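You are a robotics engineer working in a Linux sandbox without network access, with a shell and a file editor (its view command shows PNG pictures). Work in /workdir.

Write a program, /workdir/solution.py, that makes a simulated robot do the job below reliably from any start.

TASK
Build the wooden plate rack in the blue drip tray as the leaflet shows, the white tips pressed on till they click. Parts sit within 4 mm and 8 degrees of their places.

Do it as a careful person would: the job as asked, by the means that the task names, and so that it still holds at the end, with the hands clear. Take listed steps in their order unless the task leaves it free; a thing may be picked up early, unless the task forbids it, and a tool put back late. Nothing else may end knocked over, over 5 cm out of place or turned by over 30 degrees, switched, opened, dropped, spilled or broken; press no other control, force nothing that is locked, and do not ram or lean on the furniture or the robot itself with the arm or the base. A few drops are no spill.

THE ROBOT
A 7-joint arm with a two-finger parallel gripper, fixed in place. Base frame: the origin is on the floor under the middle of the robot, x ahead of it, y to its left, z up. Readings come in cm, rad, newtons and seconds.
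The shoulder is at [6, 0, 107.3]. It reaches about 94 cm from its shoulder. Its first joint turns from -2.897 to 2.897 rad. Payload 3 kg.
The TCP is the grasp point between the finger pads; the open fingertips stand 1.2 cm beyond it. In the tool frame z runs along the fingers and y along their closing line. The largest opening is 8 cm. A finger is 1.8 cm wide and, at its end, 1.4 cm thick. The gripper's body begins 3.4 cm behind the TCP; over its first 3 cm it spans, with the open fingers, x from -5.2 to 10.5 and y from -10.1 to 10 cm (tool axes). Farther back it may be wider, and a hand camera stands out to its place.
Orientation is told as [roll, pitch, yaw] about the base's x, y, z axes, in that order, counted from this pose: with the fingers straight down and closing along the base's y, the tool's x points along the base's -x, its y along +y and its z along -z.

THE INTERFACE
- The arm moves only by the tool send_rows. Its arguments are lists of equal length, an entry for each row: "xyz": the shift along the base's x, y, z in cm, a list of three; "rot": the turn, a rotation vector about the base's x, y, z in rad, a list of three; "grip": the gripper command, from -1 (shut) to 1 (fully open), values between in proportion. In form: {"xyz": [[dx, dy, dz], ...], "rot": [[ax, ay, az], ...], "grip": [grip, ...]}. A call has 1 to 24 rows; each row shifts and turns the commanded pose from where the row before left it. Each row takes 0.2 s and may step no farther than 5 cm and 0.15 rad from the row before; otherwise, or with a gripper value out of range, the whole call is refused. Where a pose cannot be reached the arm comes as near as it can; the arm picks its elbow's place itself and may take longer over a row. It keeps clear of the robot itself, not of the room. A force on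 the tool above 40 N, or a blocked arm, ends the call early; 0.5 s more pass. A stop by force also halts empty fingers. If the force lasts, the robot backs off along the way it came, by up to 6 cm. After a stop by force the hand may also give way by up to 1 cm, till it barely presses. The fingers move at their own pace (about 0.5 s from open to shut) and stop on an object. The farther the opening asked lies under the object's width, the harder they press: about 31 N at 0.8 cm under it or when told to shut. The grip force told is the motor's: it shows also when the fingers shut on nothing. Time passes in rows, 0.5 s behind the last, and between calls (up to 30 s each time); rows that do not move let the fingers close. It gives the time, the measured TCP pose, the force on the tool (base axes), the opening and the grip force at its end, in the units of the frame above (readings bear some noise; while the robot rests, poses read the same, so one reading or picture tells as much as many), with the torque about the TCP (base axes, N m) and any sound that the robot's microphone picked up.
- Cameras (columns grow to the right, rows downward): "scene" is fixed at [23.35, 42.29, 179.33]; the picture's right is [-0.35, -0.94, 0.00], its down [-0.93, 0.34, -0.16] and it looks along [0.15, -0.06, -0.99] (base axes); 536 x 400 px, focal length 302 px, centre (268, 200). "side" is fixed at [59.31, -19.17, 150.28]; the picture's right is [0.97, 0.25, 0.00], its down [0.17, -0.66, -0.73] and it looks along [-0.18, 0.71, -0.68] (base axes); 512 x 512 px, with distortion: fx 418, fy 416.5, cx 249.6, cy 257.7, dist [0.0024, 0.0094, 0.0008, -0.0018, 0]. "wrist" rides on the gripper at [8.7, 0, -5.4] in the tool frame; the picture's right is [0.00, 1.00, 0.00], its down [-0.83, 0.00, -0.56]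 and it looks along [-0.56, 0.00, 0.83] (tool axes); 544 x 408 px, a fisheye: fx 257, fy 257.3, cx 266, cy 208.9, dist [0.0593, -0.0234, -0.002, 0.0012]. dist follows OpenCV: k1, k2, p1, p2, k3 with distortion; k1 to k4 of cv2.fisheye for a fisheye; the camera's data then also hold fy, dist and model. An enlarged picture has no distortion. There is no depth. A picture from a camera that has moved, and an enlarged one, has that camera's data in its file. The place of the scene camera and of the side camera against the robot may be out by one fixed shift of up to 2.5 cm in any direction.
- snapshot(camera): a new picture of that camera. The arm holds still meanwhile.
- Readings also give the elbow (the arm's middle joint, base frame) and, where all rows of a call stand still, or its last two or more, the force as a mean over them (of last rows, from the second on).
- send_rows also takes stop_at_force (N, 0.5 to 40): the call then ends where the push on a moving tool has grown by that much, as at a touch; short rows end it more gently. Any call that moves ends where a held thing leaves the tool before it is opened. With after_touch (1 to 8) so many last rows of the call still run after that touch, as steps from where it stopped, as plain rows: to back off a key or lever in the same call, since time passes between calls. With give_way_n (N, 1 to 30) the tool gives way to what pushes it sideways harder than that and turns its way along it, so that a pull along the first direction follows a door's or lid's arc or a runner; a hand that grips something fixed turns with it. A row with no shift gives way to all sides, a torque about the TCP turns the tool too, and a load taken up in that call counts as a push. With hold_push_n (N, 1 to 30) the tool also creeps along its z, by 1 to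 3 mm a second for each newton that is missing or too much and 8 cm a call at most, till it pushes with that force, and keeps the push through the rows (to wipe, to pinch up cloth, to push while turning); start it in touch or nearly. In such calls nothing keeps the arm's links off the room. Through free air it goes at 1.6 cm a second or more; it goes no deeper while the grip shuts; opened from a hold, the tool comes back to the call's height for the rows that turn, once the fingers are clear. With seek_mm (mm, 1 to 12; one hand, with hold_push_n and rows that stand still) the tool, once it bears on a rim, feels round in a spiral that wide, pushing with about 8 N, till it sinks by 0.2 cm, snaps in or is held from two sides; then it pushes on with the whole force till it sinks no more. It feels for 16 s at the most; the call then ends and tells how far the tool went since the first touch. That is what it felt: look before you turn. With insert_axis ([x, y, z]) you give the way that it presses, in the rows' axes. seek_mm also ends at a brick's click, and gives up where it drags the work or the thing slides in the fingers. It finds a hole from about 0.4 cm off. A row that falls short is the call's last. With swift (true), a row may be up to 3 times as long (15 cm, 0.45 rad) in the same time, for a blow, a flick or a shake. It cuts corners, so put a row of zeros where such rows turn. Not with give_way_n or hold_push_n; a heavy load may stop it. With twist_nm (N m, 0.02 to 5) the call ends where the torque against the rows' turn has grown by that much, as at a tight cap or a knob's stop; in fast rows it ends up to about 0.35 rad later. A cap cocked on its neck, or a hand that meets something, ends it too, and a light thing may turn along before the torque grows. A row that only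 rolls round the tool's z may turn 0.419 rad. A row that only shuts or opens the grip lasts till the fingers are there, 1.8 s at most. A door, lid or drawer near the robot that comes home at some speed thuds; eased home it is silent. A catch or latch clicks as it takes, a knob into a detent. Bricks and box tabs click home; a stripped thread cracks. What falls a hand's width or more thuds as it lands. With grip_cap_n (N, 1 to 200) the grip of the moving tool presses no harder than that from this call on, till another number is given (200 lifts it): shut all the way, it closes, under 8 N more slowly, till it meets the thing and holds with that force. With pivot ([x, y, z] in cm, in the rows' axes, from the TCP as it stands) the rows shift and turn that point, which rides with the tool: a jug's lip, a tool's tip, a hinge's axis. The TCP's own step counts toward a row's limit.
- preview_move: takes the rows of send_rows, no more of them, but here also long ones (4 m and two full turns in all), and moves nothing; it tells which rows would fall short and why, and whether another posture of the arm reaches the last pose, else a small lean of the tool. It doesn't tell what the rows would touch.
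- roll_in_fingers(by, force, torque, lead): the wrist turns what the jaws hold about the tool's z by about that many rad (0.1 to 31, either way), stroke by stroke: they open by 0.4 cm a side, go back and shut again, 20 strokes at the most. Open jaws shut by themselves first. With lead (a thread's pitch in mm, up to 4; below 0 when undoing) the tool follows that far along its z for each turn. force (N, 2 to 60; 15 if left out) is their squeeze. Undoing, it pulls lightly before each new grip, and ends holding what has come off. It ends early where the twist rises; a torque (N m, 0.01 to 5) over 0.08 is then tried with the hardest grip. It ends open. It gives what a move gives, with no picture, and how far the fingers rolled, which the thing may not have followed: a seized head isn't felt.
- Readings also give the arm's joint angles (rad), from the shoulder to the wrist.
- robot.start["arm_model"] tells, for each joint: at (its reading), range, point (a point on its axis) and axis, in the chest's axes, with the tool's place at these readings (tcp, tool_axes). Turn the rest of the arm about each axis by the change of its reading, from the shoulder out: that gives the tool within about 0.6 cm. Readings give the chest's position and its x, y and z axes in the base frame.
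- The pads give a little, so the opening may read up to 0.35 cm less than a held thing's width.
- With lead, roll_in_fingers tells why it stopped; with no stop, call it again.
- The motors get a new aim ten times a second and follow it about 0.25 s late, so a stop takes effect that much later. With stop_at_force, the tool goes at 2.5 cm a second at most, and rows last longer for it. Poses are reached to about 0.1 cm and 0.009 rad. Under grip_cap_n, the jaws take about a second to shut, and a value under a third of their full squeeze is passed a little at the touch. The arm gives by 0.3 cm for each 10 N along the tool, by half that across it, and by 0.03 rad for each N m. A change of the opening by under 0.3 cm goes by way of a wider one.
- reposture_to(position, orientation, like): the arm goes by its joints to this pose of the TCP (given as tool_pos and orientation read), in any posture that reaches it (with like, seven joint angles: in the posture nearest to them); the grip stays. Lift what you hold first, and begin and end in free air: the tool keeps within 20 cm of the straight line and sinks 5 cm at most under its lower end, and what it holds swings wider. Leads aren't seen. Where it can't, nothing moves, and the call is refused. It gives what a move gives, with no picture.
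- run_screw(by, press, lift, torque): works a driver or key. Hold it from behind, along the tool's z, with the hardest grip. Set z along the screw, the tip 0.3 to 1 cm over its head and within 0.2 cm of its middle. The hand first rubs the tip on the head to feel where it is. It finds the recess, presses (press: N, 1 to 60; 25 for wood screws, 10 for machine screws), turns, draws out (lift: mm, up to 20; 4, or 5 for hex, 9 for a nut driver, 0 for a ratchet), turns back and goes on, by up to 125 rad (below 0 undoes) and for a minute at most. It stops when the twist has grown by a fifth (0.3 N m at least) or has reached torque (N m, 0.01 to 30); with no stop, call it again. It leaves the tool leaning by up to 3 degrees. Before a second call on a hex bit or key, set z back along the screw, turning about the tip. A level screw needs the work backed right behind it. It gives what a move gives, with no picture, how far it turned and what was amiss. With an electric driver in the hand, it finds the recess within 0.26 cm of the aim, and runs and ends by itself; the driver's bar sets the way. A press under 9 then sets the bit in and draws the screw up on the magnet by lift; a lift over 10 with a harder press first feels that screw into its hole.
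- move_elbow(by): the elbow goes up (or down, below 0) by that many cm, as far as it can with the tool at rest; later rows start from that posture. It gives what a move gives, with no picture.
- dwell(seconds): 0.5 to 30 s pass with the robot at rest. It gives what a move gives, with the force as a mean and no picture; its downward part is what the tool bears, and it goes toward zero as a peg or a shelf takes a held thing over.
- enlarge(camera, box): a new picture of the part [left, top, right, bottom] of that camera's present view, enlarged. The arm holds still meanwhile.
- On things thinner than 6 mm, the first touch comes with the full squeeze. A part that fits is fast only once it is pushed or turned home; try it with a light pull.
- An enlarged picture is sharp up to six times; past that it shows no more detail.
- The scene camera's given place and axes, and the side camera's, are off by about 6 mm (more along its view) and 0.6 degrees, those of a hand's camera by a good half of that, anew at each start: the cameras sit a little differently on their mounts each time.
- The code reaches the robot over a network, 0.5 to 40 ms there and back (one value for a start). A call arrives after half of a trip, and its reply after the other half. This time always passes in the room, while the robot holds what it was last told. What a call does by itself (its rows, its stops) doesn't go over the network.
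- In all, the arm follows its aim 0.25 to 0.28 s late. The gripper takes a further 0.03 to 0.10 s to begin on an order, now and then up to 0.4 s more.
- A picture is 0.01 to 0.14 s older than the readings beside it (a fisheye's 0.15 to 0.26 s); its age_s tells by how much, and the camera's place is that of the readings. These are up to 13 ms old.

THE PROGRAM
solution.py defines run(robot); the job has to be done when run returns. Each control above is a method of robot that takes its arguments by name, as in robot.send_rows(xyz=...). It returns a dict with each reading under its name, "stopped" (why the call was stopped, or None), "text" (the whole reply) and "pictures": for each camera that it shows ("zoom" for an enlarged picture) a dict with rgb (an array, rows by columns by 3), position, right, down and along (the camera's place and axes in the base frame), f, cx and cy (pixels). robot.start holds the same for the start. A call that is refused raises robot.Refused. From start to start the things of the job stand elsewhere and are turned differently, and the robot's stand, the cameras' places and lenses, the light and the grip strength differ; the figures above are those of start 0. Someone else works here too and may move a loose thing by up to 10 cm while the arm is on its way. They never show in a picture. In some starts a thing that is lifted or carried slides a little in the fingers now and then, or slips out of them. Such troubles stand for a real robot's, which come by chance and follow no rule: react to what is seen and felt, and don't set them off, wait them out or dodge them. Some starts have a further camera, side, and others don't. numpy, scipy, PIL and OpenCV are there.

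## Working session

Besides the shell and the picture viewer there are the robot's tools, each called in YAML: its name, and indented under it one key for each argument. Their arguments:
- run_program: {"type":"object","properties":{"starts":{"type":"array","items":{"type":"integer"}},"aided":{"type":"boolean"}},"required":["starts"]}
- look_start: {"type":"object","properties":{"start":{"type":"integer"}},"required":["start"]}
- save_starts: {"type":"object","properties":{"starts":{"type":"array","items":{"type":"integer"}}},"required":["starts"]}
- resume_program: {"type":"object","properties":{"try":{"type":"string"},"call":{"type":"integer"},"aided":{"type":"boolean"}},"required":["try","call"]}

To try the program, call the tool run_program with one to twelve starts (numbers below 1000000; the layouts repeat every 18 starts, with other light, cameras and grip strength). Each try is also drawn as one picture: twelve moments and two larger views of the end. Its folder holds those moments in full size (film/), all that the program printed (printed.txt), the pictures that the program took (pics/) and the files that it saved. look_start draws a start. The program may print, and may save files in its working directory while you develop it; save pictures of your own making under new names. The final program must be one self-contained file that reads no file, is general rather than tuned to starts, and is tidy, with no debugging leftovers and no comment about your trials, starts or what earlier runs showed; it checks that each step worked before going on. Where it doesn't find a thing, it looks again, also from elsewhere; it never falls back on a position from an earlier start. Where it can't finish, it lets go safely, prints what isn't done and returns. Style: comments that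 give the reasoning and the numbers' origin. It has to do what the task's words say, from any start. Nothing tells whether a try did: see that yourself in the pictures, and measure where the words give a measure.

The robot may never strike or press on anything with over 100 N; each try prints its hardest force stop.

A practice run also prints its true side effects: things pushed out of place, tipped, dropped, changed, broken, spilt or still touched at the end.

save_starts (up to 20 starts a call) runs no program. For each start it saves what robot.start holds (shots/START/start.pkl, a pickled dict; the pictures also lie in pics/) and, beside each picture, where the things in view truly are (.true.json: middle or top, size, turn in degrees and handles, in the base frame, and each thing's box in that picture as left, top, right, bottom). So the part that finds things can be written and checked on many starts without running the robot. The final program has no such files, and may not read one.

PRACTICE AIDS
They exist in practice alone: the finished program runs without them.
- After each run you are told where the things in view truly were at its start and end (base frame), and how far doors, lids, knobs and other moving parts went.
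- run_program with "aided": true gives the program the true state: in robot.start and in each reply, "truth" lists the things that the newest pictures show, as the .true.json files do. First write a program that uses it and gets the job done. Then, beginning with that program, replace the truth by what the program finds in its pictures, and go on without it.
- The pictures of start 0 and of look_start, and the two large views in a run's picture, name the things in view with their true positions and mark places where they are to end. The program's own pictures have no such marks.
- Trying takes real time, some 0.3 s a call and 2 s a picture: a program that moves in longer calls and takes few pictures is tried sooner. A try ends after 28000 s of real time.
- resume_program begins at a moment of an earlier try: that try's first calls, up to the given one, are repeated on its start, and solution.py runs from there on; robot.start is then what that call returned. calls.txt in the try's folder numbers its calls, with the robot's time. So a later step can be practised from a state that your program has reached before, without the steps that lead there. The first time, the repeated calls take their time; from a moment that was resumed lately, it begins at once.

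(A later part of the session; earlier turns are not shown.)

```bash
cd /workdir; cat src/a_head.py src/b_shapes.py src/c_arm.py; cat x1.py dbg.py
```

```text
"""Builds the wooden plate rack in its drip tray, in the leaflet's order.

  1 tray   2 feet between the tray's ribs, pins away from the ring   3 rails onto the pins
  4 five dowels into the back rail   5 five into the front rail   6 dark pegs into the feet
  7 white tips onto the pegs   8 cutlery cup into the ring

The fits leave about 1 mm, but the hand camera may sit 4 mm off on its mount. So the program
first calibrates that camera on the parts, and then measures each part, its seat in the fingers
and its place by fitting edge models to enlarged pictures. Lengths are in cm, angles in rad.
"""
import contextlib
import functools
import itertools

import cv2
import numpy as np
from scipy.ndimage import gaussian_filter1d
from scipy.spatial.transform import Rotation

UP = np.array([0.0, 0.0, 1.0])


class Trouble(Exception):
    """A step did not work; the caller looks again and retries, or gives up."""


class GivenUp(Exception):
    """A step has failed in all its tries."""


class Cramped(Trouble):
    """The hand has no room, or no reach, for a step."""


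class Lost(Trouble):
    """A part has left the fingers, or is not where it should be."""

    def __init__(self, part, how):
        super().__init__(f"the {part.kind} {how}")
        self.part = part


# ---------------------------------------------------------------------------------------------
# Poses

def rot(vector):
    return Rotation.from_rotvec(vector).as_matrix()


def rotvec(matrix):
    return Rotation.from_matrix(matrix).as_rotvec()


def wrap(angle):
    return (angle + np.pi) % (2 * np.pi) - np.pi


def unit(v):
    return v / np.maximum(np.linalg.norm(v, axis=-1, keepdims=True), 1e-9)


class Pose:
    """A place p and the axes R (as columns) of a frame."""

    def __init__(self, p=(0, 0, 0), R=None):
        self.p = np.array(p, float)
        self.R = np.eye(3) if R is None else np.array(R, float)

    def __call__(self, points):
        return np.asarray(points, float) @ self.R.T + self.p

    def __mul__(self, other):
        R = self.R @ other.R
        return Pose(self(other.p), 1.5 * R - 0.5 * R @ R.T @ R)  # keeps rounding from growing

    def local(self, points):
        return (np.asarray(points, float) - self.p) @ self.R

    def inv(self):
        return Pose(-self.p @ self.R, self.R.T)

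    def shifted(self, by):
        return Pose(self.p + by, self.R)

    def raised(self, by):
        return self.shifted(UP * by)

    def nudged(self, step):
        """Shifted by step[:3] and turned about its origin by step[3:], both in its own axes."""
        return self * Pose(step[:3], rot(step[3:]))

    @property
    def yaw(self):
        return np.arctan2(self.R[1, 0], self.R[0, 0])


def flat(x, y, z, yaw=0.0):
    return Pose((x, y, z), rot(UP * yaw))


FINGERS_DOWN = np.diag([-1.0, 1.0, -1.0])  # the tool's axes at orientation [0, 0, 0]


def hand_pose(p, yaw, tilt=0.0, roll=0.0):
    """The tool at p. It tilts about its closing line; a tilt over 0 lifts the camera's side."""
    return Pose(p, Rotation.from_euler("xyz", [roll, tilt, yaw]).as_matrix() @ FINGERS_DOWN)


def hand_angles(pose):
    """The yaw, tilt and roll of hand_pose."""
    return Rotation.from_matrix(pose.R @ FINGERS_DOWN).as_euler("xyz")[::-1]


# ---------------------------------------------------------------------------------------------
# The parts' shapes, measured in calibrated close-ups. Each frame has its origin under the
# middle of the upright part; the tray's y points away from its ring.

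TRAY_FLOOR, TRAY_WALL = 0.4, 1.6
RING_Y, RING_R, RING_TOP = -5.8, 3.3, 1.2
FOOT_X, FOOT_H, PIN_H = 12.5, 2.4, 1.6
FOOT_HOLE_Y, FRONT_PIN_Y, BACK_PIN_Y = -6.5, 0.5, 7.5
RAIL_H = 2.0
DOWEL_XS = (-9.0, -4.5, 0.0, 4.5, 9.0)
DOWEL_H, PEG_H, SPIGOT_H, TIP_H, CUP_H = 8.5, 11.8, 0.9, 1.87, 9.0
RAIL_HOLE, FOOT_HOLE = 1.72, 1.9  # the holes' depths
STAND_H, STAND_FLOOR = 2.7, 0.6
STAND_HOLES = [(x, y) for y in (-5.0, 0.0, 5.0) for x in (-2.5, 2.5)]
LEAFLET_LEAN = np.radians(32)

# Where in each kind of thing a rod can stand.
HOLES = {
    "stand": [(x, y, STAND_FLOOR) for x, y in STAND_HOLES],
    "rail": [(x, 0, RAIL_H - RAIL_HOLE) for x in DOWEL_XS],
    "foot": [(0, FOOT_HOLE_Y, FOOT_H - FOOT_HOLE)],
}
SHOULDER = (0, 0, PEG_H - SPIGOT_H)  # where a tip sits on a peg


def box(x0, x1, y0, y1, z0, z1):
    """A solid: its middle, its half sizes, and whether it is round about z."""
    low, high = np.array([x0, y0, z0], float), np.array([x1, y1, z1], float)
    return (low + high) / 2, np.abs(high - low) / 2, False


def rod(x, y, r, z0, z1):
    return box(x - r, x + r, y - r, y + r, z0, z1)[:2] + (True,)


SOLIDS = {
    "tray": [box(-15.3, 15.3, -10.3, 10.3, 0, TRAY_FLOOR)]
    + [box(s * 15.0, s * 15.3, -10.3, 10.3, 0, TRAY_WALL) for s in (-1, 1)]
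    + [box(-15.3, 15.3, s * 10.0, s * 10.3, 0, TRAY_WALL) for s in (-1, 1)]
    + [box(s * x, s * (x + 0.35), -8, 8, 0, 0.8) for s in (-1, 1) for x in (11.05, 13.6)],
    "ring": [rod(0, 0, RING_R, TRAY_FLOOR, RING_TOP)],
    "foot": [box(-1, 1, -9.85, 9.85, 0, FOOT_H)]
    + [rod(0, y, 0.4, FOOT_H, FOOT_H + PIN_H) for y in (FRONT_PIN_Y, BACK_PIN_Y)],
    "rail": [box(-14.3, 14.3, -1.1, 1.1, 0, RAIL_H)],
    "dowel": [rod(0, 0, 0.49, 0, DOWEL_H)],
    "peg": [rod(0, 0, 0.49, 0, PEG_H - SPIGOT_H), rod(0, 0, 0.34, PEG_H - SPIGOT_H, PEG_H)],
    "tip": [rod(0, 0, 0.8, 0, 1.45)],  # and a cone on that
    "cup": [rod(0, 0, 2.8, 0, CUP_H)],
    "stand": [box(-4.2, 4.2, -6.8, 6.8, 0, STAND_H)],
    "leaflet": [box(-21.3, 21.3, 0, 0.3, 0, 30.5)],
}

# Circles that show besides the solids' outlines: (x, y, z, radius). A bore begins 0.13 under
# the top face, where its countersink ends.
CIRCLES = {
    "rail": [(x, 0, RAIL_H - 0.13, 0.515) for x in DOWEL_XS]
    + [(x, 0, RAIL_H - 0.13, 0.445) for x in (-FOOT_X, FOOT_X)],
    "foot": [(0, FOOT_HOLE_Y, FOOT_H - 0.13, 0.52)],
    "stand": [(x, y, STAND_H, 0.655) for x, y in STAND_HOLES],
    "cup": [(0, 0, CUP_H, 2.8), (0, 0, CUP_H, 2.49)],
    "ring": [(0, 0, RING_TOP, RING_R), (0, 0, RING_TOP, 2.97)],
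    "tip": [(0, 0, TIP_H, 0.49)],
    "dowel": [(0, 0, DOWEL_H, 0.37)],
    "peg": [(0, 0, PEG_H, 0.24)],
}


def hand_solids(opening):
    """The gripper in the tool frame, from the data sheet and from side views of it."""
    w = opening / 2
    fingers = [b for s in (-1, 1) for b in (
        box(-0.9, 0.9, s * w, s * (w + 1.4), -0.7, 1.2),
        box(-1.0, 1.0, s * (w + 0.4), s * (w + 2.1), -1.6, -0.7),
        box(-1.1, 1.1, s * (w + 0.4), s * (w + 2.7), -3.4, -1.6))]
    body = [box(-2.2, 2.2, -10.2, 10.2, -6, -3.4), box(-3.2, 3.2, -10.4, 10.4, -11, -6),
            box(-5.3, -2.2, -4.5, 4.5, -8.5, -4.3),   # the box on its back
            box(7.9, 11.5, -1.5, 1.5, -8.5, -4.7),    # the camera
            box(3.2, 8.5, -0.7, 0.7, -10, -6.5),      # and its bracket
            box(-5, 5, -5, 5, -27, -11)]              # the wrist
    return fingers, body


def line_edge(a, b, gap=0.5):
    """Points along an edge, with its direction at each."""
    a, b = np.array(a, float), np.array(b, float)
    n = max(int(np.linalg.norm(b - a) / gap), 8)
    share = (np.arange(n) + 1.0) / (n + 1)
    return a + share[:, None] * (b - a), np.tile(unit(b - a), (n, 1))


def arc_edge(x, y, z, r, middle=0.0, span=np.pi):
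    n = int(np.clip(8 * span * np.sqrt(r / 0.5), 12, 48))
    a = middle + span * (2 * (np.arange(n) + 0.5) / n - 1)
    return (np.stack([x + r * np.cos(a), y + r * np.sin(a), z + 0 * a], 1),
            np.stack([-np.sin(a), np.cos(a), 0 * a], 1))


def box_edges(middle, half, eye):
    """The edges of the faces that are turned to the eye."""
    edges = []
    for i in range(3):
        j, k = (i + 1) % 3, (i + 2) % 3
        for sj, sk in itertools.product((-1, 1), repeat=2):
            if sj * (eye - middle)[j] > half[j] or sk * (eye - middle)[k] > half[k]:
                at, along = middle.copy(), np.eye(3)[i] * half[i]
                at[j] += sj * half[j]
                at[k] += sk * half[k]
                edges.append(line_edge(at - along, at + along))
    return edges


def rod_edges(middle, half, eye, chamfer):
    """A rod's outline: two flanks and an arc at each end. chamfer is (bottom, top)."""
    (x, y, z), r = middle, half[0]
    ends = (z - half[2] + chamfer[0], z + half[2] - chamfer[1])
    toward = np.arctan2(eye[1] - y, eye[0] - x)
    spread = np.arccos(min(r / max(np.hypot(eye[0] - x, eye[1] - y), 1e-6), 1.0))
    edges = [line_edge(*[(x + r * np.cos(a), y + r * np.sin(a), e) for e in ends], gap=0.25)
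             for a in (toward - spread, toward + spread) if spread > 0]
    for end, sign, cut in zip(ends, (-1, 1), chamfer):
        faces_eye = sign * (eye[2] - end) > 0
        side = (toward + np.pi, np.pi - spread) if faces_eye else (toward, spread)
        # Seen flatter than 45 degrees, the chamfer's inner rim makes the outline.
        grazing = abs(eye[2] - end) < np.hypot(eye[0] - x, eye[1] - y)
        if grazing:
            edges.append(arc_edge(x, y, end + sign * cut, r - cut, side[0], side[1] * 0.6))
        elif side[1] > 0:
            edges.append(arc_edge(x, y, end, r, side[0], side[1] * 0.9))
    return edges


def tray_edges(eye):
    """The tray's outline: the rounded rim of a far wall, the rounded foot of a near one."""
    edges = []
    for turn, reach, run in ((0, 15.31, 9.3), (1, 10.3, 14.3), (2, 15.31, 9.3), (3, 10.3, 14.3)):
        R = rot(UP * turn * np.pi / 2)
        out, z = (reach, 1.47) if eye @ R[:, 0] < reach else (reach - 0.17, 0.18)
        edges.append(line_edge(R @ (out, -run, z), R @ (out, run, z)))
    return edges


RODS, BARS = ("dowel", "peg"), ("foot", "rail")
ROUND = (*RODS, "tip", "cup", "ring")
CHAMFERS = {"dowel": (0.19, 0.15), "peg": (0.19, 0.1), "foot": (0.0, 0.12), "tip": (0.08, 0.0), "cup": (0.2, 0.0)}


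@functools.lru_cache(None)
def surface(kind):
    """Points on the kind's solids, near enough together that no finger passes between them."""
    gap, points = 0.7 if kind == "leaflet" else 0.4, []
    for middle, half, is_round in SOLIDS[kind]:
        grid = np.stack(np.meshgrid(*[np.linspace(-1, 1, int(2 * h / gap) + 2) for h in half]), -1).reshape(-1, 3)
        grid = grid[np.abs(grid).max(1) == 1]
        if is_round:
            grid[:, :2] = unit(grid[:, :2]) * np.abs(grid[:, :2]).max(1, keepdims=True)
        points.append(middle + half * grid[grid[:, 2] > -1])
    return np.vstack(points)


def distance_to(points, solid):
    """How far the nearest of the points is from a box; below 0 inside it."""
    if not len(points):
        return np.inf
    x, y, z = (np.abs(points - solid[0]) - solid[1]).T
    outside = np.sqrt(np.maximum(x, 0) ** 2 + np.maximum(y, 0) ** 2 + np.maximum(z, 0) ** 2)
    return (outside + np.minimum(np.maximum(np.maximum(x, y), z), 0)).min()


def corners_of(solids):
    signs = np.array(list(itertools.product((-1, 1), repeat=3)))
    return np.vstack([middle + signs * half for middle, half, _ in solids])


class Thing:
    """A part or an obstacle, with the pose at which it was last seen."""

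    def __init__(self, kind, pose, home=None):
        self.kind, self.pose, self.solids = kind, pose, SOLIDS[kind]
        corners = corners_of(self.solids)
        self.middle = (corners.min(0) + corners.max(0)) / 2
        self.size = np.linalg.norm(corners - self.middle, axis=1).max()
        self.home, self.riders = None, []  # what it stands in or on, and what stands in or on it
        self.settle_on(home)

    def settle_on(self, home):
        if self.home:
            self.home.riders.remove(self)
        self.home = home
        if home:
            home.riders.append(self)

    def family(self):
        return [self] + [t for rider in self.riders for t in rider.family()]

    def move_to(self, pose):
        change = pose * self.pose.inv()
        for thing in self.family():
            thing.pose = change * thing.pose

    def points(self):
        return self.pose(surface(self.kind))

    def edges(self, eye):
        """Points and directions, in the thing's frame, of the edges that show from eye."""
        if self.kind == "tray":
            edges = tray_edges(eye)
        elif self.kind == "leaflet":
            edges = [line_edge((-21.3, 0, 0), (21.3, 0, 0))] + [line_edge((x, 0, 0), (x, 0, 15)) for x in (-21.3, 21.3)]
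        else:
            edges = [arc_edge(*c) for c in CIRCLES.get(self.kind, []) if eye[2] > c[2]]
            bottom, top = CHAMFERS.get(self.kind, (0, 0))
            for k, (middle, half, is_round) in enumerate(self.solids):
                # Pins and spigots rise from the first solid without a chamfer.
                edges += (rod_edges(middle, half, eye, (bottom * (k == 0), top)) if is_round
                          else box_edges(middle, half, eye))
        return np.vstack([e[0] for e in edges]), np.vstack([e[1] for e in edges])

    def corners(self):
        return self.pose(corners_of(self.solids))

    def gone_from(self, pose):
        """How far its corners are from where they were at that pose."""
        return np.linalg.norm(self.corners() - pose(corners_of(self.solids)), axis=1).max()

    def may_hide(self, eye, points):
        """A quick test with a ball round the thing."""
        way = unit(points - eye)
        to_middle = self.pose(self.middle) - eye
        return (np.linalg.norm(np.cross(way, to_middle), axis=1) < self.size + 0.1).any()


def blocked(eye, points, solid, margin):
    """Which of the sight lines from eye to points pass through a solid grown by margin."""
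    middle, half, is_round = solid
    start, way, half = eye - middle, (points - eye).T, half + margin
    way = np.where(np.abs(way) < 1e-9, 1e-9, way)
    enter, leave = 0.0, 1.0
    if is_round:
        a, b = way[0] ** 2 + way[1] ** 2, start[:2] @ way[:2]
        root = np.sqrt(np.maximum(b * b - a * (start[:2] @ start[:2] - half[0] ** 2), 0))
        enter, leave = np.maximum((-b - root) / a, 0), np.minimum((-b + root) / a, 1)
    for i in (2,) if is_round else (0, 1, 2):
        t0, t1 = (-half[i] - start[i]) / way[i], (half[i] - start[i]) / way[i]
        enter, leave = np.maximum(enter, np.minimum(t0, t1)), np.minimum(leave, np.maximum(t0, t1))
    return enter < leave


# ---------------------------------------------------------------------------------------------
# The arm

class Arm:
    """Absolute moves on top of the robot's relative rows."""

    def __init__(self, robot):
        self.robot = robot
        self.held = self.seat = None  # the part in the fingers, and its pose in the tool frame
        self.sounds = ""
        self.read(robot.start)
        self.opening = self.width
        model = robot.start["arm_model"]
        points = np.array(model["point"], float)
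        self.shoulder = points[0] + robot.start["chest position"]
        self.span = np.linalg.norm(points[3] - points[1]) + np.linalg.norm(points[5] - points[3])
        wrist = (points[5] - model["tcp"]) @ np.array(model["tool_axes"]).T
        self.wrist_back, self.wrist_aside = -wrist[2], np.hypot(wrist[0], wrist[1])
        low, high = model["range"][6]  # the last joint reads (bearing from the shoulder - yaw)
        self.yaw_range = (-high, -low)

    def read(self, reply):
        self.reply = reply
        roll, tilt, yaw = reply["orientation"]
        self.pose = hand_pose(reply["tool_pos"], yaw, tilt, roll)
        self.width = reply["width"]
        self.sounds += str(reply.get("heard", ""))
        self.hold(self.held, self.seat)
        return reply

    def hold(self, part, seat=None):
        self.held, self.seat = part, seat
        if part:
            part.move_to(self.pose * seat)

    def bearing(self, p):
        return np.arctan2(p[1] - self.shoulder[1], p[0] - self.shoulder[0])

    def radius(self, p):
        return np.hypot(*(p - self.shoulder)[:2])

    def outward(self, p):
        return unit((p - self.shoulder) * (1, 1, 0))

    def twist(self, pose):
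        """The hand's yaw against its bearing, counted within the last joint's range."""
        middle = np.mean(self.yaw_range)
        return middle + wrap(hand_angles(pose)[0] - self.bearing(pose.p) - middle)

    def slack(self, pose):
        """How far the arm is from full stretch at this pose; below 0 it is out of reach."""
        q = pose.p - self.wrist_back * pose.R[:, 2] - self.shoulder
        along = q @ pose.R[:, 2]
        across = np.sqrt(max(q @ q - along ** 2, 0))
        return self.span - np.hypot(along, across - self.wrist_aside)

    def can_twist(self, pose, margin):
        return self.yaw_range[0] + margin <= self.twist(pose) <= self.yaw_range[1] - margin

    def send(self, rows, **options):
        """Runs rows of (shift, turn), 24 to a call. True unless the robot stopped early."""
        grip = float(np.clip(self.opening / 4 - 1, -1, 1))
        for first in range(0, len(rows), 24):
            batch = rows[first:first + 24]
            self.read(self.robot.send_rows(xyz=[[float(v) for v in r[0]] for r in batch],
                                           rot=[[float(v) for v in r[1]] for r in batch],
                                           grip=[grip] * len(batch), **options))
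            if self.held and self.width < 0.4:  # the thinnest thing held, a pin, reads 0.7
                part, self.held = self.held, None
                raise Lost(part, "has slipped out of the fingers")
            if self.reply["stopped"]:
                return False
        return True

    def route(self, a, b, step=3.5):
        """Poses from a to b on a straight line; the yaw goes the way that the last joint allows."""
        angles = [hand_angles(a), hand_angles(b)]
        bearing = self.bearing(a.p)
        angles[0][0] = bearing + self.twist(a)
        angles[1][0] = bearing + wrap(self.bearing(b.p) - bearing) + self.twist(b)
        turn = angles[1] - angles[0]
        n = int(max(np.ceil(np.linalg.norm(b.p - a.p) / step), np.ceil(np.abs(turn).sum() / 0.145), 1))
        return [hand_pose(a.p + (b.p - a.p) * k / n, *(angles[0] + turn * k / n)) for k in range(1, n + 1)]

    def detour(self, start, end, is_clear):
        """Stops from start to end: straight, or nearer the shoulder if reach or is_clear demand it."""
        for inset in (0, 6, 12, 20):
            inner = [p.shifted(-inset * self.outward(p.p)) for p in (start, end) if inset]
            stops = [start, *inner, end]
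            way = [p for a, b in zip(stops, stops[1:]) for p in self.route(a, b)]
            if all(self.slack(p) > 0.3 and is_clear(p) for p in way[:-1]):
                break
        return stops

    def move(self, *goals, step=3.5, rest=0, **options):
        """Goes through the goals, then rests for so many rows."""
        poses = [self.pose]
        for goal in goals:
            poses += self.route(poses[-1], goal, step)
        rows = [(b.p - a.p, rotvec(b.R @ a.R.T)) for a, b in zip(poses, poses[1:])]
        return self.send(rows + [(np.zeros(3), np.zeros(3))] * rest, **options)

    def trim(self, goal, within=0.04):
        """Takes out what the joints' friction leaves of a move (about 0.1 cm and 0.01 rad)."""
        for _ in range(2):
            miss, turn = goal.p - self.pose.p, rotvec(goal.R @ self.pose.R.T)
            if np.linalg.norm(miss[:2]) <= within and abs(miss[2]) <= 0.15 and np.linalg.norm(turn) <= 0.008:
                break
            if not self.move(goal, rest=1):
                return False
        return True

    def grip(self, opening):
        self.opening = opening
        return self.send([(np.zeros(3), np.zeros(3))] * 2)



def run(robot):
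    spy=Spy(robot); job=Spy.job=Job(spy); arm,sc=job.arm,job.scene
    sc.survey(); top=sc.bench.top
    def prev(goal):
        poses=[arm.pose]+arm.route(arm.pose,goal.raised(12),60)[2::3]+[goal.raised(12),goal]
        poses=poses[:1]+poses[1:][-24:]
        rows=[(b.p-a.p,rotvec(b.R@a.R.T)) for a,b in zip(poses,poses[1:])]
        return robot.preview_move(xyz=[[float(v) for v in r[0]] for r in rows],rot=[[float(v) for v in r[1]] for r in rows],grip=[0.0]*len(rows))
    b=arm.bearing(sc.tray.pose.p); u=np.array([np.cos(b),np.sin(b),0])
    sc.fly(hand_pose(arm.shoulder*(1,1,0)+60*u+UP*(top+22),b+1.0,0))
    out={}
    for tilt,z in ((-.85,7.7),(1.2,7.7),(.72,1.6),(-.37,1.6)):
        for r in (48,62,76):
            for tw in np.arange(-2.0,4.2,.5):
                g=hand_pose(arm.shoulder*(1,1,0)+r*u+UP*(top+z),b+tw,tilt)
                if not arm.can_twist(g,0.0): continue
                try: t=prev(g); t={k:v for k,v in t.items()}
                except Exception as e: t={'text':'REF '+str(e)}
                out[tilt,r,round(tw,1)]=(arm.slack(g),t)
    pickle.dump((arm.yaw_range,out),open('prev.pkl','wb'))
    try:
        for part,d in ((sc.all('rail')[0],0.9),(sc.all('foot')[0],0.8),(sc.all('rail')[1],0.6)):
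            middle,half,_=part.solids[0]; k=half.argmax(); axis=part.pose.R[:,k]; w=half[1-k]; h=2*half[2]
            job.set_aside(part)
            best=None
            for s in (1,-1):
                way=s*np.cross(axis:=part.pose.R[:,k],UP); c=part.pose((0,-2.5*k,0)); pivot=c+way*w
                gap=sc.bench.read(sc.bench.room,pivot+way*4)
                if best is None or gap>best[0]: best=gap,way,pivot
            _,way,pivot=best
            yaw=np.arctan2(way[1],way[0]); hs=[hand_pose(pivot,yaw+t) for t in (0,np.pi)]; R=min(hs,key=lambda p:abs(arm.twist(p)-.5)).R
            def at(a): return Pose(pivot+way*(h*np.sin(a)-d*np.cos(a)+0.9)+UP*(h*np.cos(a)+d*np.sin(a)+1.2),R)
            arm.opening=0.0; job.travel(at(0)); job.lower(at(0).raised(.6)); arm.trim(at(0).raised(.6))
            job.feel_down(at(0).raised(-.5),2.5,9); off=arm.pose.p[2]-at(0).p[2]; note('touch',off,arm.reply['contact_force'])
            sc.snapshot()
            for k2 in range(4):
                arm.move(*[at(a).raised(off-.12) for a in (np.arange(1,4)+3*k2)*.1],rest=0); note('roll',part.kind,k2,arm.reply['contact_force'],arm.pose.p-at(.3*k2+.3).p); sc.snapshot()
            job.travel(arm.pose); job.look_round(part.pose.p)
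        job.slide_tray(-sc.tray.pose.R[:,1]*2); job.slide_tray(sc.tray.pose.R[:,1]*2)
    except Exception: traceback.print_exc(limit=-3,file=LOG); print(traceback.format_exc(limit=-1))
    spy.flush(); pickle.dump(Spy.recs,open('recs.pkl','wb')); LOG.flush()

import time, pickle, traceback, os
np.set_printoptions(precision=2,suppress=True,linewidth=250)
def _f(x):
    if isinstance(x,(float,np.floating)): return f'{x:.2f}'
    if isinstance(x,np.ndarray): return '['+' '.join(f'{v:.3f}' if abs(v)<.1 else f'{v:.2f}' for v in x.ravel())+']'
    if isinstance(x,(list,tuple)): return '('+' '.join(_f(v) for v in x)+')'
    return str(x)
LOG=open('notes.txt','w')
def note(*a): LOG.write(f'{Spy.n:3d} '+' '.join(_f(x) for x in a)+'\n'); LOG.flush()
class Spy:
    n=0; views=[]; job=None; recs=[]; truth={}
    def __init__(s,r): s.r=r; s.start=r.start; s.Refused=r.Refused
    def flush(s):
        for n,v in Spy.views:
            sc=Spy.job.scene; im=np.ascontiguousarray(v.picture['rgb'][:,:,::-1]).copy()
            for t in sc.things:
                P,_=visible_edges(t,v,sc.things)
                for u,w in v.project(t.pose(P)): cv2.circle(im,(int(round(u*16)),int(round(w*16))),8,(0,0,255),-1,cv2.LINE_AA,4)
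            cv2.imwrite(f'o{n:04d}.jpg',im)
            Spy.recs.append((n,v.picture,v.tool.p,v.opening,(sc.mount.told.p,sc.mount.told.R,sc.mount.true.p,sc.mount.true.R),[(t.kind,t.pose.p,t.pose.R,sc.things.index(t.home) if t.home in sc.things else -1) for t in sc.things],sc.things.index(sc.arm.held) if sc.arm.held in sc.things else -1))
        Spy.views=[]
    def __getattr__(s,k):
        f=getattr(s.r,k)
        def g(**kw):
            if k not in('snapshot','enlarge'): s.flush()
            Spy.n+=1; r=f(**kw)
            if r.get('stopped') and 'as much as was asked' not in r['stopped']: note('   stopped:',r['stopped'],r['width'],r['tool_pos'])
            if r.get('truth') is not None and k in('snapshot','enlarge'): Spy.truth[Spy.n]=r['truth']
            extra=set(r)-{'stopped','text','clock','tool_pos','orientation','contact_force','torque','width','grasp_force','joint angles','elbow','pictures','chest position','chest axes','mean force','truth'}
            extra={x for x in extra if not x.startswith(('joints allow','stopped in row'))} if k not in('snapshot','enlarge') else 0
            if extra: note('   extra',{k:r[k] for k in extra})
            return r
        return g
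_vi=View.__init__
def _init(s,*a,**k):
    _vi(s,*a,**k)
    if s.mount and Spy.n: Spy.views.append((Spy.n,s))
View.__init__=_init
def run(robot):
    t0=time.time(); spy=Spy(robot); job=Spy.job=Job(spy)
    try: print('missing',job.work())
    except Exception: traceback.print_exc(limit=-3,file=LOG); print(traceback.format_exc(limit=-1))
    spy.flush(); pickle.dump(Spy.truth,open('truth.pkl','wb')); pickle.dump(Spy.recs,open('recs.pkl','wb')); LOG.flush()
    print('done',sum(p.part is not None for p in job.places),'real',round(time.time()-t0),'cpu',round(time.process_time()))
```

```bash
cd /workdir; cat src/d_view.py src/e_fit.py
```

```text
# ---------------------------------------------------------------------------------------------
# Pictures

def colours(rgb):
    """Brightness, redness and yellowness as log ratios: light and colour cast only shift them."""
    r, g, b = np.moveaxis(np.log(np.asarray(rgb, np.float32) + 8), -1, 0)
    return np.stack([(r + g + b) / 3, r - g, g - b], -1)


def camera_pose(picture):
    axes = np.stack([picture["right"], picture["down"], picture["along"]], 1)
    return Pose(picture["position"], Rotation.from_matrix(axes).as_matrix())


class Mount:
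    """The hand camera in the tool frame: as the robot tells it, and as calibrated."""

    SPREAD = (0.4, 0.4, 0.5, 0.008, 0.008, 0.008)  # how far off it may sit, by the data sheet

    def __init__(self, tool, picture):
        self.told = self.true = tool.inv() * camera_pose(picture)
        self.doubt = 0.45  # how far off the hand may show in a picture

    def error(self):
        off = self.told.inv() * self.true
        return np.concatenate([off.p, rotvec(off.R)])


class View:
    """A picture with its camera. That of the hand camera follows the mount's calibration."""

    def __init__(self, picture, mount=None, tcp=None, opening=0.0):
        self.picture, self.mount, self.opening = picture, mount, opening
        self.colours = cv2.GaussianBlur(colours(picture["rgb"]), (0, 0), 0.8)
        self.fixed = camera_pose(picture)
        if mount:
            # The camera's axes are told ten times more finely than the tool's orientation.
            self.tool = Pose(tcp, self.fixed.R @ mount.told.R.T)

    @property
    def camera(self):
        return self.tool * self.mount.true if self.mount else self.fixed

    def project(self, points, camera=None):
        return to_pixels(self.picture, (camera or self.camera).local(points))

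    def shows(self, points):
        """Which points lie in the picture and not behind the hand."""
        height, width = self.colours.shape[:2]
        local = self.camera.local(points)
        u, v = to_pixels(self.picture, local).T
        seen = (u > 3) & (u < width - 4) & (v > 3) & (v < height - 4)
        seen &= local[:, 2] > 0.5 * np.linalg.norm(local, axis=1)  # the fisheye ends at 60 degrees
        if self.mount:
            fingers, body = hand_solids(self.opening)
            points, eye = self.tool.local(points), self.mount.true.p
            # Only sight lines that lean toward the fingers by over 40 degrees can meet the hand.
            low = np.flatnonzero(seen & (eye[0] - points[:, 0] > 0.84 * (points[:, 2] - eye[2])))
            for solid in fingers + body[:1]:
                seen[low] &= ~blocked(eye, points[low], solid, self.mount.doubt)
        return seen

    def sample(self, pixels):
        pixels = pixels.astype(np.float32)
        return cv2.remap(self.colours, pixels[..., 0], pixels[..., 1], cv2.INTER_CUBIC,
                         borderMode=cv2.BORDER_REPLICATE)


def to_pixels(picture, local):
    x, y, z = np.moveaxis(local, -1, 0)
    if picture.get("model") == "fisheye":
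        r = np.hypot(x, y) + 1e-9
        a = np.arctan2(r, z)
        scale = a * (1 + sum(k * a ** (2 * i + 2) for i, k in enumerate(picture["dist"]))) / r
    else:
        scale = 1 / np.maximum(z, 1e-3)
    return np.stack([picture["cx"] - 0.5 + picture["f"] * x * scale,
                     picture["cy"] - 0.5 + picture.get("fy", picture["f"]) * y * scale], -1)


class Chart:
    """A level grid on which pictures are laid out as if seen from straight above."""

    def __init__(self, frame, half_x, half_y, cell):
        self.frame, self.cell = frame, cell
        self.xs, self.ys = np.arange(-half_x, half_x, cell), np.arange(-half_y, half_y, cell)

    def points(self, height):
        x, y = np.meshgrid(self.xs, self.ys)
        return self.frame(np.stack([x, y, 0 * x + height], -1))

    def cells(self, points):
        return (self.frame.local(points)[..., :2] - (self.xs[0], self.ys[0])) / self.cell

    def shade(self, things, eye, height):
        """Where the things show when the view from eye is laid out at this height."""
        mask = np.zeros((len(self.ys), len(self.xs)), np.uint8)
        for corners in [c for thing in things for c in thing.corners().reshape(-1, 8, 3)]:
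            stretch = (eye[2] - self.frame.p[2] - height) / np.maximum(eye[2] - corners[:, 2:], 1.0)
            outline = np.rint(self.cells(eye + (corners - eye) * stretch)).astype(np.int32)
            cv2.fillConvexPoly(mask, cv2.convexHull(outline), 1)
        return cv2.dilate(mask, np.ones((3, 3), np.uint8)) > 0

    def lay(self, views, height, known=()):
        """The colours at this height over the frame, and where a view shows them past known things."""
        points = self.points(height)
        total, weights = 0.0, 1e-12
        for view in views:
            rays = view.camera.p - points
            # Near and steep views count far more: they are sharper, and less is hidden in them.
            weight = (rays[..., 2] / (rays ** 2).sum(-1)) ** 4 * 1e6
            weight = weight * view.shows(points.reshape(-1, 3)).reshape(weight.shape)
            weight = weight * ~self.shade(known, view.camera.p, height)
            total = total + view.sample(view.project(points)) * weight[..., None]
            weights = weights + weight
        return (total / weights[..., None]).astype(np.float32), weights > 1e-9

    def pose_at(self, column, row, yaw=0.0):
        return self.frame * flat(self.xs[0] + column * self.cell, self.ys[0] + row * self.cell, 0, yaw)


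def rough_tray(view, frame, half):
    """The blue patch that is most like the tray, at the frame's height: (likeness, pose) or None."""
    chart = Chart(frame, half, half, 0.4)
    image, seen = chart.lay([view], 1.0)
    outlines, best = [], None
    for limit in (-0.45, -0.33, -0.22, -0.12):  # glare and colour cast make the blue paler
        patches = ((image[..., 1] + image[..., 2] < limit) & seen).astype(np.uint8)
        patches = cv2.morphologyEx(patches, cv2.MORPH_OPEN, np.ones((2, 2), np.uint8))
        outlines += cv2.findContours(patches, cv2.RETR_EXTERNAL, cv2.CHAIN_APPROX_SIMPLE)[0]
    for outline in outlines:
        (column, row), sides, angle = cv2.minAreaRect(outline)
        long, short = max(sides) * chart.cell, min(sides) * chart.cell
        if short < 9:
            continue
        scale = np.sqrt(30.6 * 20.6 / (long * short))
        filled = cv2.contourArea(outline) / (sides[0] * sides[1])
        likeness = filled - abs(np.log(long / short / (30.6 / 20.6))) - abs(np.log(scale))
        if best is None or likeness > best[0]:
            best = likeness, chart.pose_at(column - 0.5, row - 0.5, np.radians(angle + 90 * (sides[0] < sides[1])))
    return best


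# ---------------------------------------------------------------------------------------------
# Fitting edge models to pictures

def visible_edges(thing, view, others):
    """The thing's edge points (in its frame) that nothing hides in this view, and their directions."""
    eye = view.camera.p
    points, along = thing.edges(thing.pose.local(eye))
    world = thing.pose(points)
    seen = view.shows(world)
    for other in others:
        if other is not thing and seen.any() and other.may_hide(eye, world[seen]):
            margin = -0.08 if other is thing.home or other.kind == "tray" else 0.06
            for solid in other.solids:
                seen &= ~blocked(other.pose.local(eye), other.pose.local(world), solid, margin)
    if len(thing.solids) > 1 and thing.kind != "tray":
        for solid in thing.solids:
            seen &= ~blocked(thing.pose.local(eye), points, solid, -0.15)
    return points[seen], along[seen]


class Profiles:
    """How strong an edge the picture has at each distance across each point of a model's edges."""

    STEP = 0.5  # px

    def __init__(self, thing, view, others, reach):
        self.thing, self.view = thing, view
        self.points, along = visible_edges(thing, view, others)
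        if len(self.points) < 6:
            self.points = self.points[:0]
            return
        self.start = view.project(thing.pose(self.points))
        along = unit(view.project(thing.pose(self.points + 0.01 * along)) - self.start)
        self.across = along[:, ::-1] * (-1, 1)
        self.scale = np.linalg.norm(self.slopes(), axis=1)  # px to a cm
        # An enlarged picture is the blurrier the more it is enlarged.
        self.blur = float(np.clip(view.picture["f"] / 900, 1, 2))
        n = int(min(reach * self.scale.max(), 90) / self.STEP + 8 * self.blur)
        self.offsets = np.arange(-n, n + 1) * self.STEP
        lines = self.start[:, None] + self.offsets[:, None] * self.across[:, None]
        values = np.mean([view.sample(lines + k * self.blur * along[:, None]) for k in (-1.5, 0, 1.5)], 0)
        change = gaussian_filter1d(values, self.blur, axis=1, order=1) * self.blur / self.STEP
        # The tray's own shading is as strong as its outline, so only its colour counts.
        strength = (np.abs(change[..., 1] + change[..., 2]) * 0.5 if thing.kind == "tray"
                    else np.linalg.norm(change * (1, 2, 1.5), axis=2))
        self.raw = strength
        # A change of 1.5 % a pixel is about what grain and the wood's figure give.
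        self.strength = strength ** 2 / (strength ** 2 + 0.02 ** 2)
        self.peaks = (strength >= np.roll(strength, 1, 1)) & (strength > np.roll(strength, -1, 1))
        self.peaks[:, [0, -1]] = False

    def slopes(self):
        """How each point moves across its edge in the picture as it moves in the world."""
        world, camera = self.thing.pose(self.points), self.view.camera
        here = self.view.project(world, camera)
        return np.stack([((self.view.project(world + 0.01 * axis, camera) - here) * self.across).sum(1) / 0.01
                         for axis in np.eye(3)], 1)

    def jacobian(self, frame, slopes):
        arms = self.thing.pose(self.points) - frame.p
        return np.hstack([slopes @ frame.R, np.cross(arms, slopes) @ frame.R])

    def misses(self, width):
        """For each point: the way in px to its likeliest edge within about width cm, and its weight."""
        now = ((self.view.project(self.thing.pose(self.points)) - self.start) * self.across).sum(1)
        window = np.maximum(width * self.scale, 1.2 * self.blur)
        merit = self.peaks * self.strength * np.exp(-0.5 * ((self.offsets - now[:, None]) / window[:, None]) ** 2)
        best = np.clip(merit.argmax(1), 1, len(self.offsets) - 2)
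        rows = np.arange(len(best))
        a, b, c = (self.raw[rows, best + k] for k in (-1, 0, 1))
        found = self.offsets[best] + self.STEP * np.clip(0.5 * (a - c) / np.minimum(a - 2 * b + c, -1e-9), -1, 1)
        miss = found - now
        return miss, merit[rows, best] / (1 + (2 * miss / window) ** 2)


class Freedom:
    """Things that may shift and turn together, by about `spread` along and about a frame's axes."""

    def __init__(self, things, frame, spread):
        self.things, self.frame, self.spread = things, frame, np.array(spread, float)
        self.moved = {t for thing in things for t in thing.family()}
        self.gone = np.zeros(6)

    def step(self, by):
        moved = self.frame.nudged(by)
        for thing in self.moved:
            thing.pose = moved * (self.frame.inv() * thing.pose)
        self.frame, self.gone = moved, self.gone + by


def search(freedom, views, others):
    """Tries a grid of steps in the three freest directions, so that the fit starts on the right edges."""
    size = max(np.linalg.norm(t.corners() - freedom.frame.p, axis=1).max() for t in freedom.things)
    travel = 2 * freedom.spread * (1, 1, 1, size, size, size)
    axes = np.argsort(-travel)[:3]
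    counts = np.clip(np.ceil(travel[axes] / 0.08), 0, 9).astype(int)
    steps = np.zeros((np.prod(2 * counts + 1), 6))
    steps[:, axes] = np.array(list(itertools.product(*[np.arange(-n, n + 1) / max(n, 1) for n in counts])))
    likely = -0.01 * (steps ** 2).sum(1)
    steps *= 2 * freedom.spread
    pitch = (travel[axes] / np.maximum(counts, 1)).max()
    total, count = 0.0, 0
    for thing, view in itertools.product(freedom.things, views):
        edges = Profiles(thing, view, others, 1.5 * travel.max())
        if len(edges.points):
            soft = max(0.4 * pitch * np.median(edges.scale), 0.7) / edges.STEP
            ridge = gaussian_filter1d(edges.strength * edges.peaks, soft, axis=1) * 2.5 * soft
            ridge = np.minimum(ridge, 1)
            moves = edges.jacobian(freedom.frame, edges.slopes()).astype(np.float32) @ steps.T.astype(np.float32)
            index = np.clip(np.rint(moves / edges.STEP).astype(np.int32) + ridge.shape[1] // 2, 0, ridge.shape[1] - 1)
            total, count = total + np.take_along_axis(ridge, index, 1).sum(0), count + len(ridge)
    if count:
        freedom.step(steps[np.argmax(total / count + likely)])


def fit(freedoms, views, others, mount=None, widths=(0.15, 0.08, 0.04, 0.03)):
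    """Least squares on the edges, in ever narrower windows; with a mount, that is fitted too.

    Returns for each thing the share of its visible edge points that lie on an edge, and their number.
    """
    things = list(dict.fromkeys(t for f in freedoms for t in f.things))
    spread = np.concatenate([f.spread for f in freedoms] + [Mount.SPREAD] * bool(mount))
    free = spread > 0
    edges = [Profiles(t, v, others, 3 * widths[0]) for t in things for v in views]
    edges = [e for e in edges if len(e.points)]
    for width in np.repeat(widths, 2) if edges else ():
        rows, misses = [], []
        for e in edges:
            slopes = e.slopes()
            miss, weight = e.misses(width)
            # Neighbouring points err alike, so each counts as good to only 1 px and 0.3 mm.
            weight = np.sqrt(weight) / np.hypot(e.blur, 0.03 * e.scale)
            blocks = [e.jacobian(f.frame, slopes) * (e.thing in f.moved) for f in freedoms]
            if mount:
                blocks.append(-e.jacobian(e.view.camera, slopes))
            rows.append(np.hstack(blocks)[:, free] * weight[:, None])
            misses.append(miss * weight)
        gone = np.concatenate([f.gone for f in freedoms] + ([mount.error()] if mount else []))
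        step = np.zeros(len(spread))
        step[free] = np.linalg.lstsq(np.vstack(rows + [np.diag(1 / spread[free])]),
                                     np.concatenate(misses + [-gone[free] / spread[free]]), rcond=None)[0]
        for k, freedom in enumerate(freedoms):
            freedom.step(step[6 * k:6 * k + 6])
        if mount:
            mount.true = mount.true.nudged(step[-6:])
    weights = {t: np.concatenate([e.misses(0.08)[1] for e in edges if e.thing is t] + [[]]) for t in things}
    return {t: (w.mean() if len(w) else 0.0, len(w)) for t, w in weights.items()}


def scan_along(thing, views, others):
    """Slides a bar along itself, and turns a foot end for end, to where it matches best.

    Its long edges match at any such pose, and its holes at each pitch, so a fit can't do this.
    """
    start = thing.pose
    axis = start.R[:, thing.solids[0][1].argmax()]

    def score(pose):
        thing.pose = pose
        edges = [Profiles(thing, view, others, 0.4) for view in views]
        # Only what a shift moves across counts: holes, pins and ends.
        return sum((e.misses(0.2)[1] - 0.4) @ (np.abs(unit(e.slopes()) @ axis) > 0.3) for e in edges if len(e.points))

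    poses = [start.shifted(shift * axis) * flat(0, 0, 0, turn) for shift in np.arange(-10.5, 10.6, 0.125)
             for turn in ((0, np.pi) if thing.kind == "foot" else (0,))]
    thing.pose = start
    other = np.array([thing.gone_from(pose) > 0.3 for pose in poses])
    # A hole has some 25 edge points; another pose has to explain a good part of one more.
    scores = np.array([score(pose) for pose in poses]) - 8 * other
    thing.pose = start
    note("scan", thing.kind, scores[~other].max(), scores[other].max())
    if other[scores.argmax()]:
        thing.move_to(poses[scores.argmax()])


def on_bench(thing, shift, turn, helpers=()):
    """The freedom of a thing that stands on something level."""
    turn *= thing.kind not in ROUND
    return Freedom([thing, *helpers], flat(*thing.pose.p, thing.pose.yaw), (shift, shift, 0, 0, 0, turn))


def locate(freedom, views, others):
    """Search, then fit. Returns the share of edge points that match, and their number."""
    search(freedom, views, others)
    scores = np.array(list(fit([freedom], views, others).values()))
    count = scores[:, 1].sum()
    return scores[:, 0] @ scores[:, 1] / max(count, 1), count
```

```bash
cd /workdir; cat src/f_find.py src/g_plan.py
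```

```text
# ---------------------------------------------------------------------------------------------
# Finding things

def ramp(values, low, high):
    return np.clip((values - low) / (high - low), 0, 1)


# How well a colour, taken against the bench's, suits a part. Beech is about 0.09 redder than
# the bench, and white is 0.25 less red and yellow together.
def wooden(c):
    return ramp(c[..., 1], 0.015, 0.065) * ramp(c[..., 2], 0.36, 0.28)  # but no yellow cloth


def whitish(c):
    tint = c[..., 1] + c[..., 2]
    return ramp(tint, -0.04, -0.15) * ramp(tint, -0.6, -0.42) * ramp(c[..., 0], -0.35, -0.15)


def blue(c):
    return ramp(c[..., 1] + c[..., 2], -0.3, -0.5)


def bright(c):
    return np.clip(c[..., 0], -0.7, 0.15) / 0.7 * (np.abs(c[..., 1] + c[..., 2]) < 0.15)


def bare(c):
    return (np.abs(c[..., 1]) < 0.045) & (np.abs(c[..., 2]) < 0.1) & (c[..., 1] + c[..., 2] > -0.13)


def slab_pattern(half_x, half_y):
    """A rectangle that has the colour, between four strips that lack it."""
    def regions(x, y):
        x, y = np.abs(x) - half_x, np.abs(y) - half_y
        return [((x < -0.1) & (y < -0.1), 1.0),
                ((np.abs(x - 0.9) < 0.5) & (y < 0), -0.5), ((np.abs(y - 0.9) < 0.5) & (x < 0), -0.5)]
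    return regions


def round_pattern(*bands):
    return lambda x, y: [((np.hypot(x, y) >= low) & (np.hypot(x, y) < high), w) for low, high, w in bands]


def leaflet_pattern(x, y):
    """The white margin along the leaflet's lower edge, with none before it or beside it."""
    along = np.abs(x) < 21.3
    return [(along & (y > 0.2) & (y < 1.4), 1.0), (along & (y < -0.3) & (y > -1.5), -0.7),
            (~along & (np.abs(x) < 24) & (y > 0) & (y < 1.4), -0.3)]


# Kind: the height of what is looked for, its colour, its pattern, its reach, and the turns to try.
HALF_TURN = np.radians(np.arange(0, 180, 2.0))
PATTERNS = {
    "tray": (1.0, blue, slab_pattern(15.3, 10.3), 20.0, HALF_TURN),
    "stand": (STAND_H, wooden, slab_pattern(4.2, 6.8), 9.5, HALF_TURN[::2]),
    "rail": (RAIL_H, wooden, slab_pattern(14.3, 1.1), 16.0, HALF_TURN),
    "foot": (FOOT_H, wooden, slab_pattern(1.0, 9.85), 11.5, HALF_TURN),
    "tip": (1.1, whitish, round_pattern((0, 0.7, 1.0), (1.4, 2.2, -1.3)), 2.4, [0.0]),
    "cup": (CUP_H, bright, round_pattern((0, 2.2, -1.0), (2.45, 2.85, 1.0)), 3.0, [0.0]),
    "leaflet": (0.0, whitish, leaflet_pattern, 24.5, np.radians(np.arange(-30, 31, 1.5))),
}


def candidates(kind, chart, views, bench, known, count):
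    """The poses on the chart that best match the kind's pattern, each with its likeness (up to 1)."""
    height, colour, regions, reach, turns = PATTERNS[kind]
    image, seen = chart.lay(views, height, [t for t in known if t.kind not in ("tray", "ring")])
    values = (colour(image - bench.colour) * seen).astype(np.float32)
    n = int(reach / chart.cell)
    x, y = np.meshgrid(*[np.arange(-n, n + 1) * chart.cell] * 2)
    scores = []
    for turn in turns:
        c, s = np.cos(turn), np.sin(turn)
        kernel = sum(mask * weight / mask.sum() for mask, weight in regions(c * x + s * y, c * y - s * x))
        scores.append(cv2.filter2D(values, -1, kernel.astype(np.float32), borderType=cv2.BORDER_CONSTANT))
    best, which = np.max(scores, 0), np.argmax(scores, 0)
    if bench.plain is not None and kind == "tip":  # cloths and the leaflet have white patches too
        best *= ramp(bench.read(bench.plain, chart.points(0)), 0.1, 0.7)
    found = []
    for _ in range(count):
        row, column = np.unravel_index(best.argmax(), best.shape)
        found.append((best[row, column], chart.pose_at(column, row, turns[which[row, column]])))
        cv2.circle(best, (int(column), int(row)), int(1.8 / chart.cell), -1.0, -1)
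    return found


def find(kind, bench, views, others):
    """The best thing of this kind on the bench that is none of the others, and its merit."""
    best = None, 0.0
    for likeness, pose in candidates(kind, bench.chart, views, bench, others, 6):
        if likeness <= best[1]:
            break
        # Only its hole and its pins tell which way round a foot lies.
        for turn in (0.0, np.pi) if kind == "foot" else (0.0,):
            lean = Pose(R=rot((-LEAFLET_LEAN * (kind == "leaflet"), 0, 0)))
            thing = Thing(kind, pose * flat(0, 0, 0, turn) * lean)
            share, count = locate(on_bench(thing, 0.25, 0.012), views, others)
            if count >= 10 and likeness * share > best[1]:
                best = thing, likeness * share
    return best


class Bench:
    """The bench's colour, and a map of where its top is free of anything but the job's parts."""

    def __init__(self, tray, views):
        self.top = tray.pose.p[2]
        self.chart = Chart(tray.pose * flat(0, -2, 0), 58, 33, 0.25)
        image, seen = Chart(self.chart.frame, 28, 16, 0.5).lay(views, 0.0, [tray])
        self.colour = np.median(image[seen], 0)
        self.room = self.plain = None

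    def map(self, views, things):
        """Notes for each cell how far it is to the bench's edge, the leaflet or a cloth."""
        parts = [t for t in things if t.kind != "leaflet"]
        image, seen = self.chart.lay(views, 0.0, parts)
        hidden = np.any([self.chart.shade(parts, view.camera.p, 0.0) for view in views], 0)
        free = np.where(seen, bare(image - self.colour), hidden).astype(np.uint8)
        self.plain = cv2.blur(free.astype(np.float32), (21, 21))
        # Specks as small as a tip are no clutter, and neither is the hem round a known part.
        free = cv2.morphologyEx(free, cv2.MORPH_OPEN, cv2.getStructuringElement(cv2.MORPH_ELLIPSE, (7, 7)))
        free = cv2.morphologyEx(free, cv2.MORPH_CLOSE, cv2.getStructuringElement(cv2.MORPH_ELLIPSE, (15, 15)))
        labels = cv2.connectedComponents(free)[1]
        free = labels == labels[len(labels) // 2, labels.shape[1] // 2]
        self.room = cv2.distanceTransform(np.pad(free, 1).astype(np.uint8), cv2.DIST_L2, 3)[1:-1, 1:-1] * self.chart.cell

    def covered(self, things):
        """The cells under these things."""
        return self.chart.shade(things, self.chart.frame.p + 1e4 * UP, 0.0)

    def gaps(self, cells):
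        """How far each cell is from the nearest of these."""
        return cv2.distanceTransform((~cells).astype(np.uint8), cv2.DIST_L2, 3) * self.chart.cell

    def read(self, grid, points):
        column, row = np.moveaxis(np.rint(self.chart.cells(points)).astype(int), -1, 0)
        return grid[np.clip(row, 0, len(grid) - 1), np.clip(column, 0, grid.shape[1] - 1)]


def brightness_along(thing, views, others, heights):
    """The median brightness on a rod's axis at these heights, wherever it shows."""
    found = []
    for view in views:
        points = thing.pose(np.outer(heights, UP))
        seen = view.shows(points)
        for other in others:
            if other is not thing and other.kind in ("dowel", "peg", "cup"):
                seen &= ~blocked(other.pose.local(view.camera.p), other.pose.local(points), other.solids[0], 0.1)
        found += list(view.sample(view.project(points)[None])[0, seen])
    return np.median(found, 0) if found else np.full(3, np.nan)


# ---------------------------------------------------------------------------------------------
# Choosing grips

WIDTHS = {"foot": 2.0, "rail": 2.2, "dowel": 1.0, "peg": 1.0, "tip": 1.6, "cup": 5.6,
          "ring": 0.4}  # the fingers go inside the ring, which takes them up to 2.2 apart
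# Leaning the hand outward lengthens the reach by about 2 cm for each 0.1 rad.
TILTS = (0.0, 0.12, -0.12, 0.25, -0.25, 0.38, -0.38, 0.5, -0.5, 0.62, -0.62, 0.75)


class Grip:
    """The tool's pose in a part's frame, the width that it closes on, and how much it is disliked."""

    def __init__(self, point, yaw, tilt, width, cost=0.0, floor=None):
        self.pose = hand_pose(point, yaw, tilt)
        if floor is not None:  # the fingertips' lowest corner stays at this height
            self.pose.p[2] = floor + 1.2 * np.cos(tilt) + 0.9 * abs(np.sin(tilt))
        self.width, self.cost = width, cost + 4 * abs(tilt) + 0.5 * (tilt != 0)


def off_centre(by):
    """The cost of holding a bar off its centre of mass, where it may swing in the fingers."""
    return 12.0 + abs(by) if by else 0.0


@functools.lru_cache(None)
def grips(kind):
    """All ways to hold a kind of part, the best first."""
    found, width = [], WIDTHS[kind]
    for tilt in TILTS:
        if kind == "foot":
            # The fingertips must stay over the tray's wall, which stands 1.2 over its floor.
            found += [Grip((0, y, 0), yaw, tilt, width, off_centre(y), floor=1.42)
                      for y in (0, -2, 2, -4, 4, -6) for yaw in (np.pi / 2, -np.pi / 2)]
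            # The middle pin is over the foot's centre of mass and can be held from any side.
            # The back pin is the last resort for a foot that is otherwise out of reach.
            # Closed along the foot, the pads keep that pin from tipping by their shape.
            found += [Grip((0, y, 0), yaw, tilt, 0.8, cost, floor=FOOT_H + 0.15)
                      for yaw in np.radians(np.arange(0, 360, 15))
                      for y, cost in ((FRONT_PIN_Y, 2.0), (BACK_PIN_Y, 26 + 8 * abs(np.sin(yaw))))]
        elif kind == "rail":
            found += [Grip((x, 0, 0), 0, tilt, width, off_centre(x), floor=0.35) for x in (0, 2, -2, 4, -4, 6, -6)]
        elif kind == "tip":
            found.append(Grip((0, 0, 0), 0, tilt, width, floor=0.2))
        elif kind == "ring":
            found.append(Grip((0, 0, 0), 0, tilt, width, 10 * abs(tilt), floor=TRAY_FLOOR + 0.18))
        else:
            height = {"dowel": DOWEL_H - 1.4, "peg": PEG_H - SPIGOT_H - 1.0, "cup": CUP_H - 1.1}[kind]
            found.append(Grip((0, 0, height), 0, tilt, width))
    return sorted(found, key=lambda grip: grip.cost)


def alike(kind, pose):
    """The poses in which a part is just the same as in this one."""
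    turns = 24 if kind in ROUND else 2 if kind == "rail" else 1
    return [pose * flat(0, 0, 0, 2 * np.pi * k / turns) for k in range(turns)]


class Site:
    """What is in the hand's way round one place."""

    def __init__(self, arm, bench, things, part, pose, reserve):
        self.arm, self.bench, self.part, self.reserve = arm, bench, part, reserve
        # The ring takes the tray along, and all that stands in it.
        along, change = part.home.family() if part.kind == "ring" else [], pose * part.pose.inv()
        points = np.vstack([change(t.points()) if t in along else t.points() for t in things if t is not part])
        apart = np.linalg.norm((points - pose.p)[:, :2], axis=1)
        self.points = points[apart < 14 + part.size + 0.6 * (points[:, 2] - bench.top)]

    def judge(self, hand, width, part_pose):
        """The cost of this pose of the hand (inf if it won't do), and the opening to use there.

        All things stand on the bench, so a hand that is clear here is also clear straight above.
        """
        high = Pose((*hand.p[:2], self.bench.top + 26), hand.R)
        slack = min(self.arm.slack(hand), self.arm.slack(high) + 0.5)
        if slack < 0.4 + 2 * self.reserve or not self.arm.can_twist(hand, 0.1 + self.reserve / 2):
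            return np.inf, None
        local = hand.local(self.points)
        own = hand.local(part_pose(surface(self.part.kind)))
        body = hand_solids(width)[1]
        free = min(min(distance_to(local, s), distance_to(own, s) + 0.2) for s in body)
        free = min(free, hand(corners_of(body))[:, 2].min() - self.bench.top - 1.5)
        if free < 0.15 + self.reserve:
            return np.inf, None
        cost = 1.5 * max(1.6 - free, 0) + 0.6 * max(3.0 - slack, 0) + 0.15 * abs(self.arm.twist(hand))
        local = local[(np.abs(local[:, 0]) < 2.0) & (np.abs(local[:, 1]) < 8)]
        best = np.inf, None
        for play in (0.9, 0.6, 0.4, 0.25):
            opening = min(width + 2 * play, 8.0)
            # The fingers sweep all the way from this opening to the part.
            fingers = hand_solids(opening)[0] + hand_solids(width)[0]
            gap = min(play, min(distance_to(local, s) for s in fingers))
            if gap >= self.reserve - 0.15:
                best = min(best, (cost + 3 * max(0.6 - gap, 0) + 0.3 * (0.9 - play), opening))
        return best

    def best(self, grip, pose):
        """The cheapest (cost, hand, opening) for this grip on the part at this pose."""
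        found = np.inf, None, None
        for same in alike(self.part.kind, pose):
            cost, opening = self.judge(same * grip.pose, grip.width, same)
            if cost < found[0]:
                found = cost, same * grip.pose, opening
        return found


def choose_grip(kind, stops, limit=np.inf):
    """The cheapest grip that serves at all stops, each a (site, pose of the part).

    Returns its cost, the grip, and the hand and the opening at the first stop.
    """
    best = limit, None, None, None
    for grip in grips(kind):
        cost, first = grip.cost, None
        for site, pose in stops:
            if cost < best[0]:
                extra, *hand_and_opening = site.best(grip, pose)
                cost, first = cost + extra, first or hand_and_opening
        if cost < best[0]:
            best = cost, grip, *first
    return best
```

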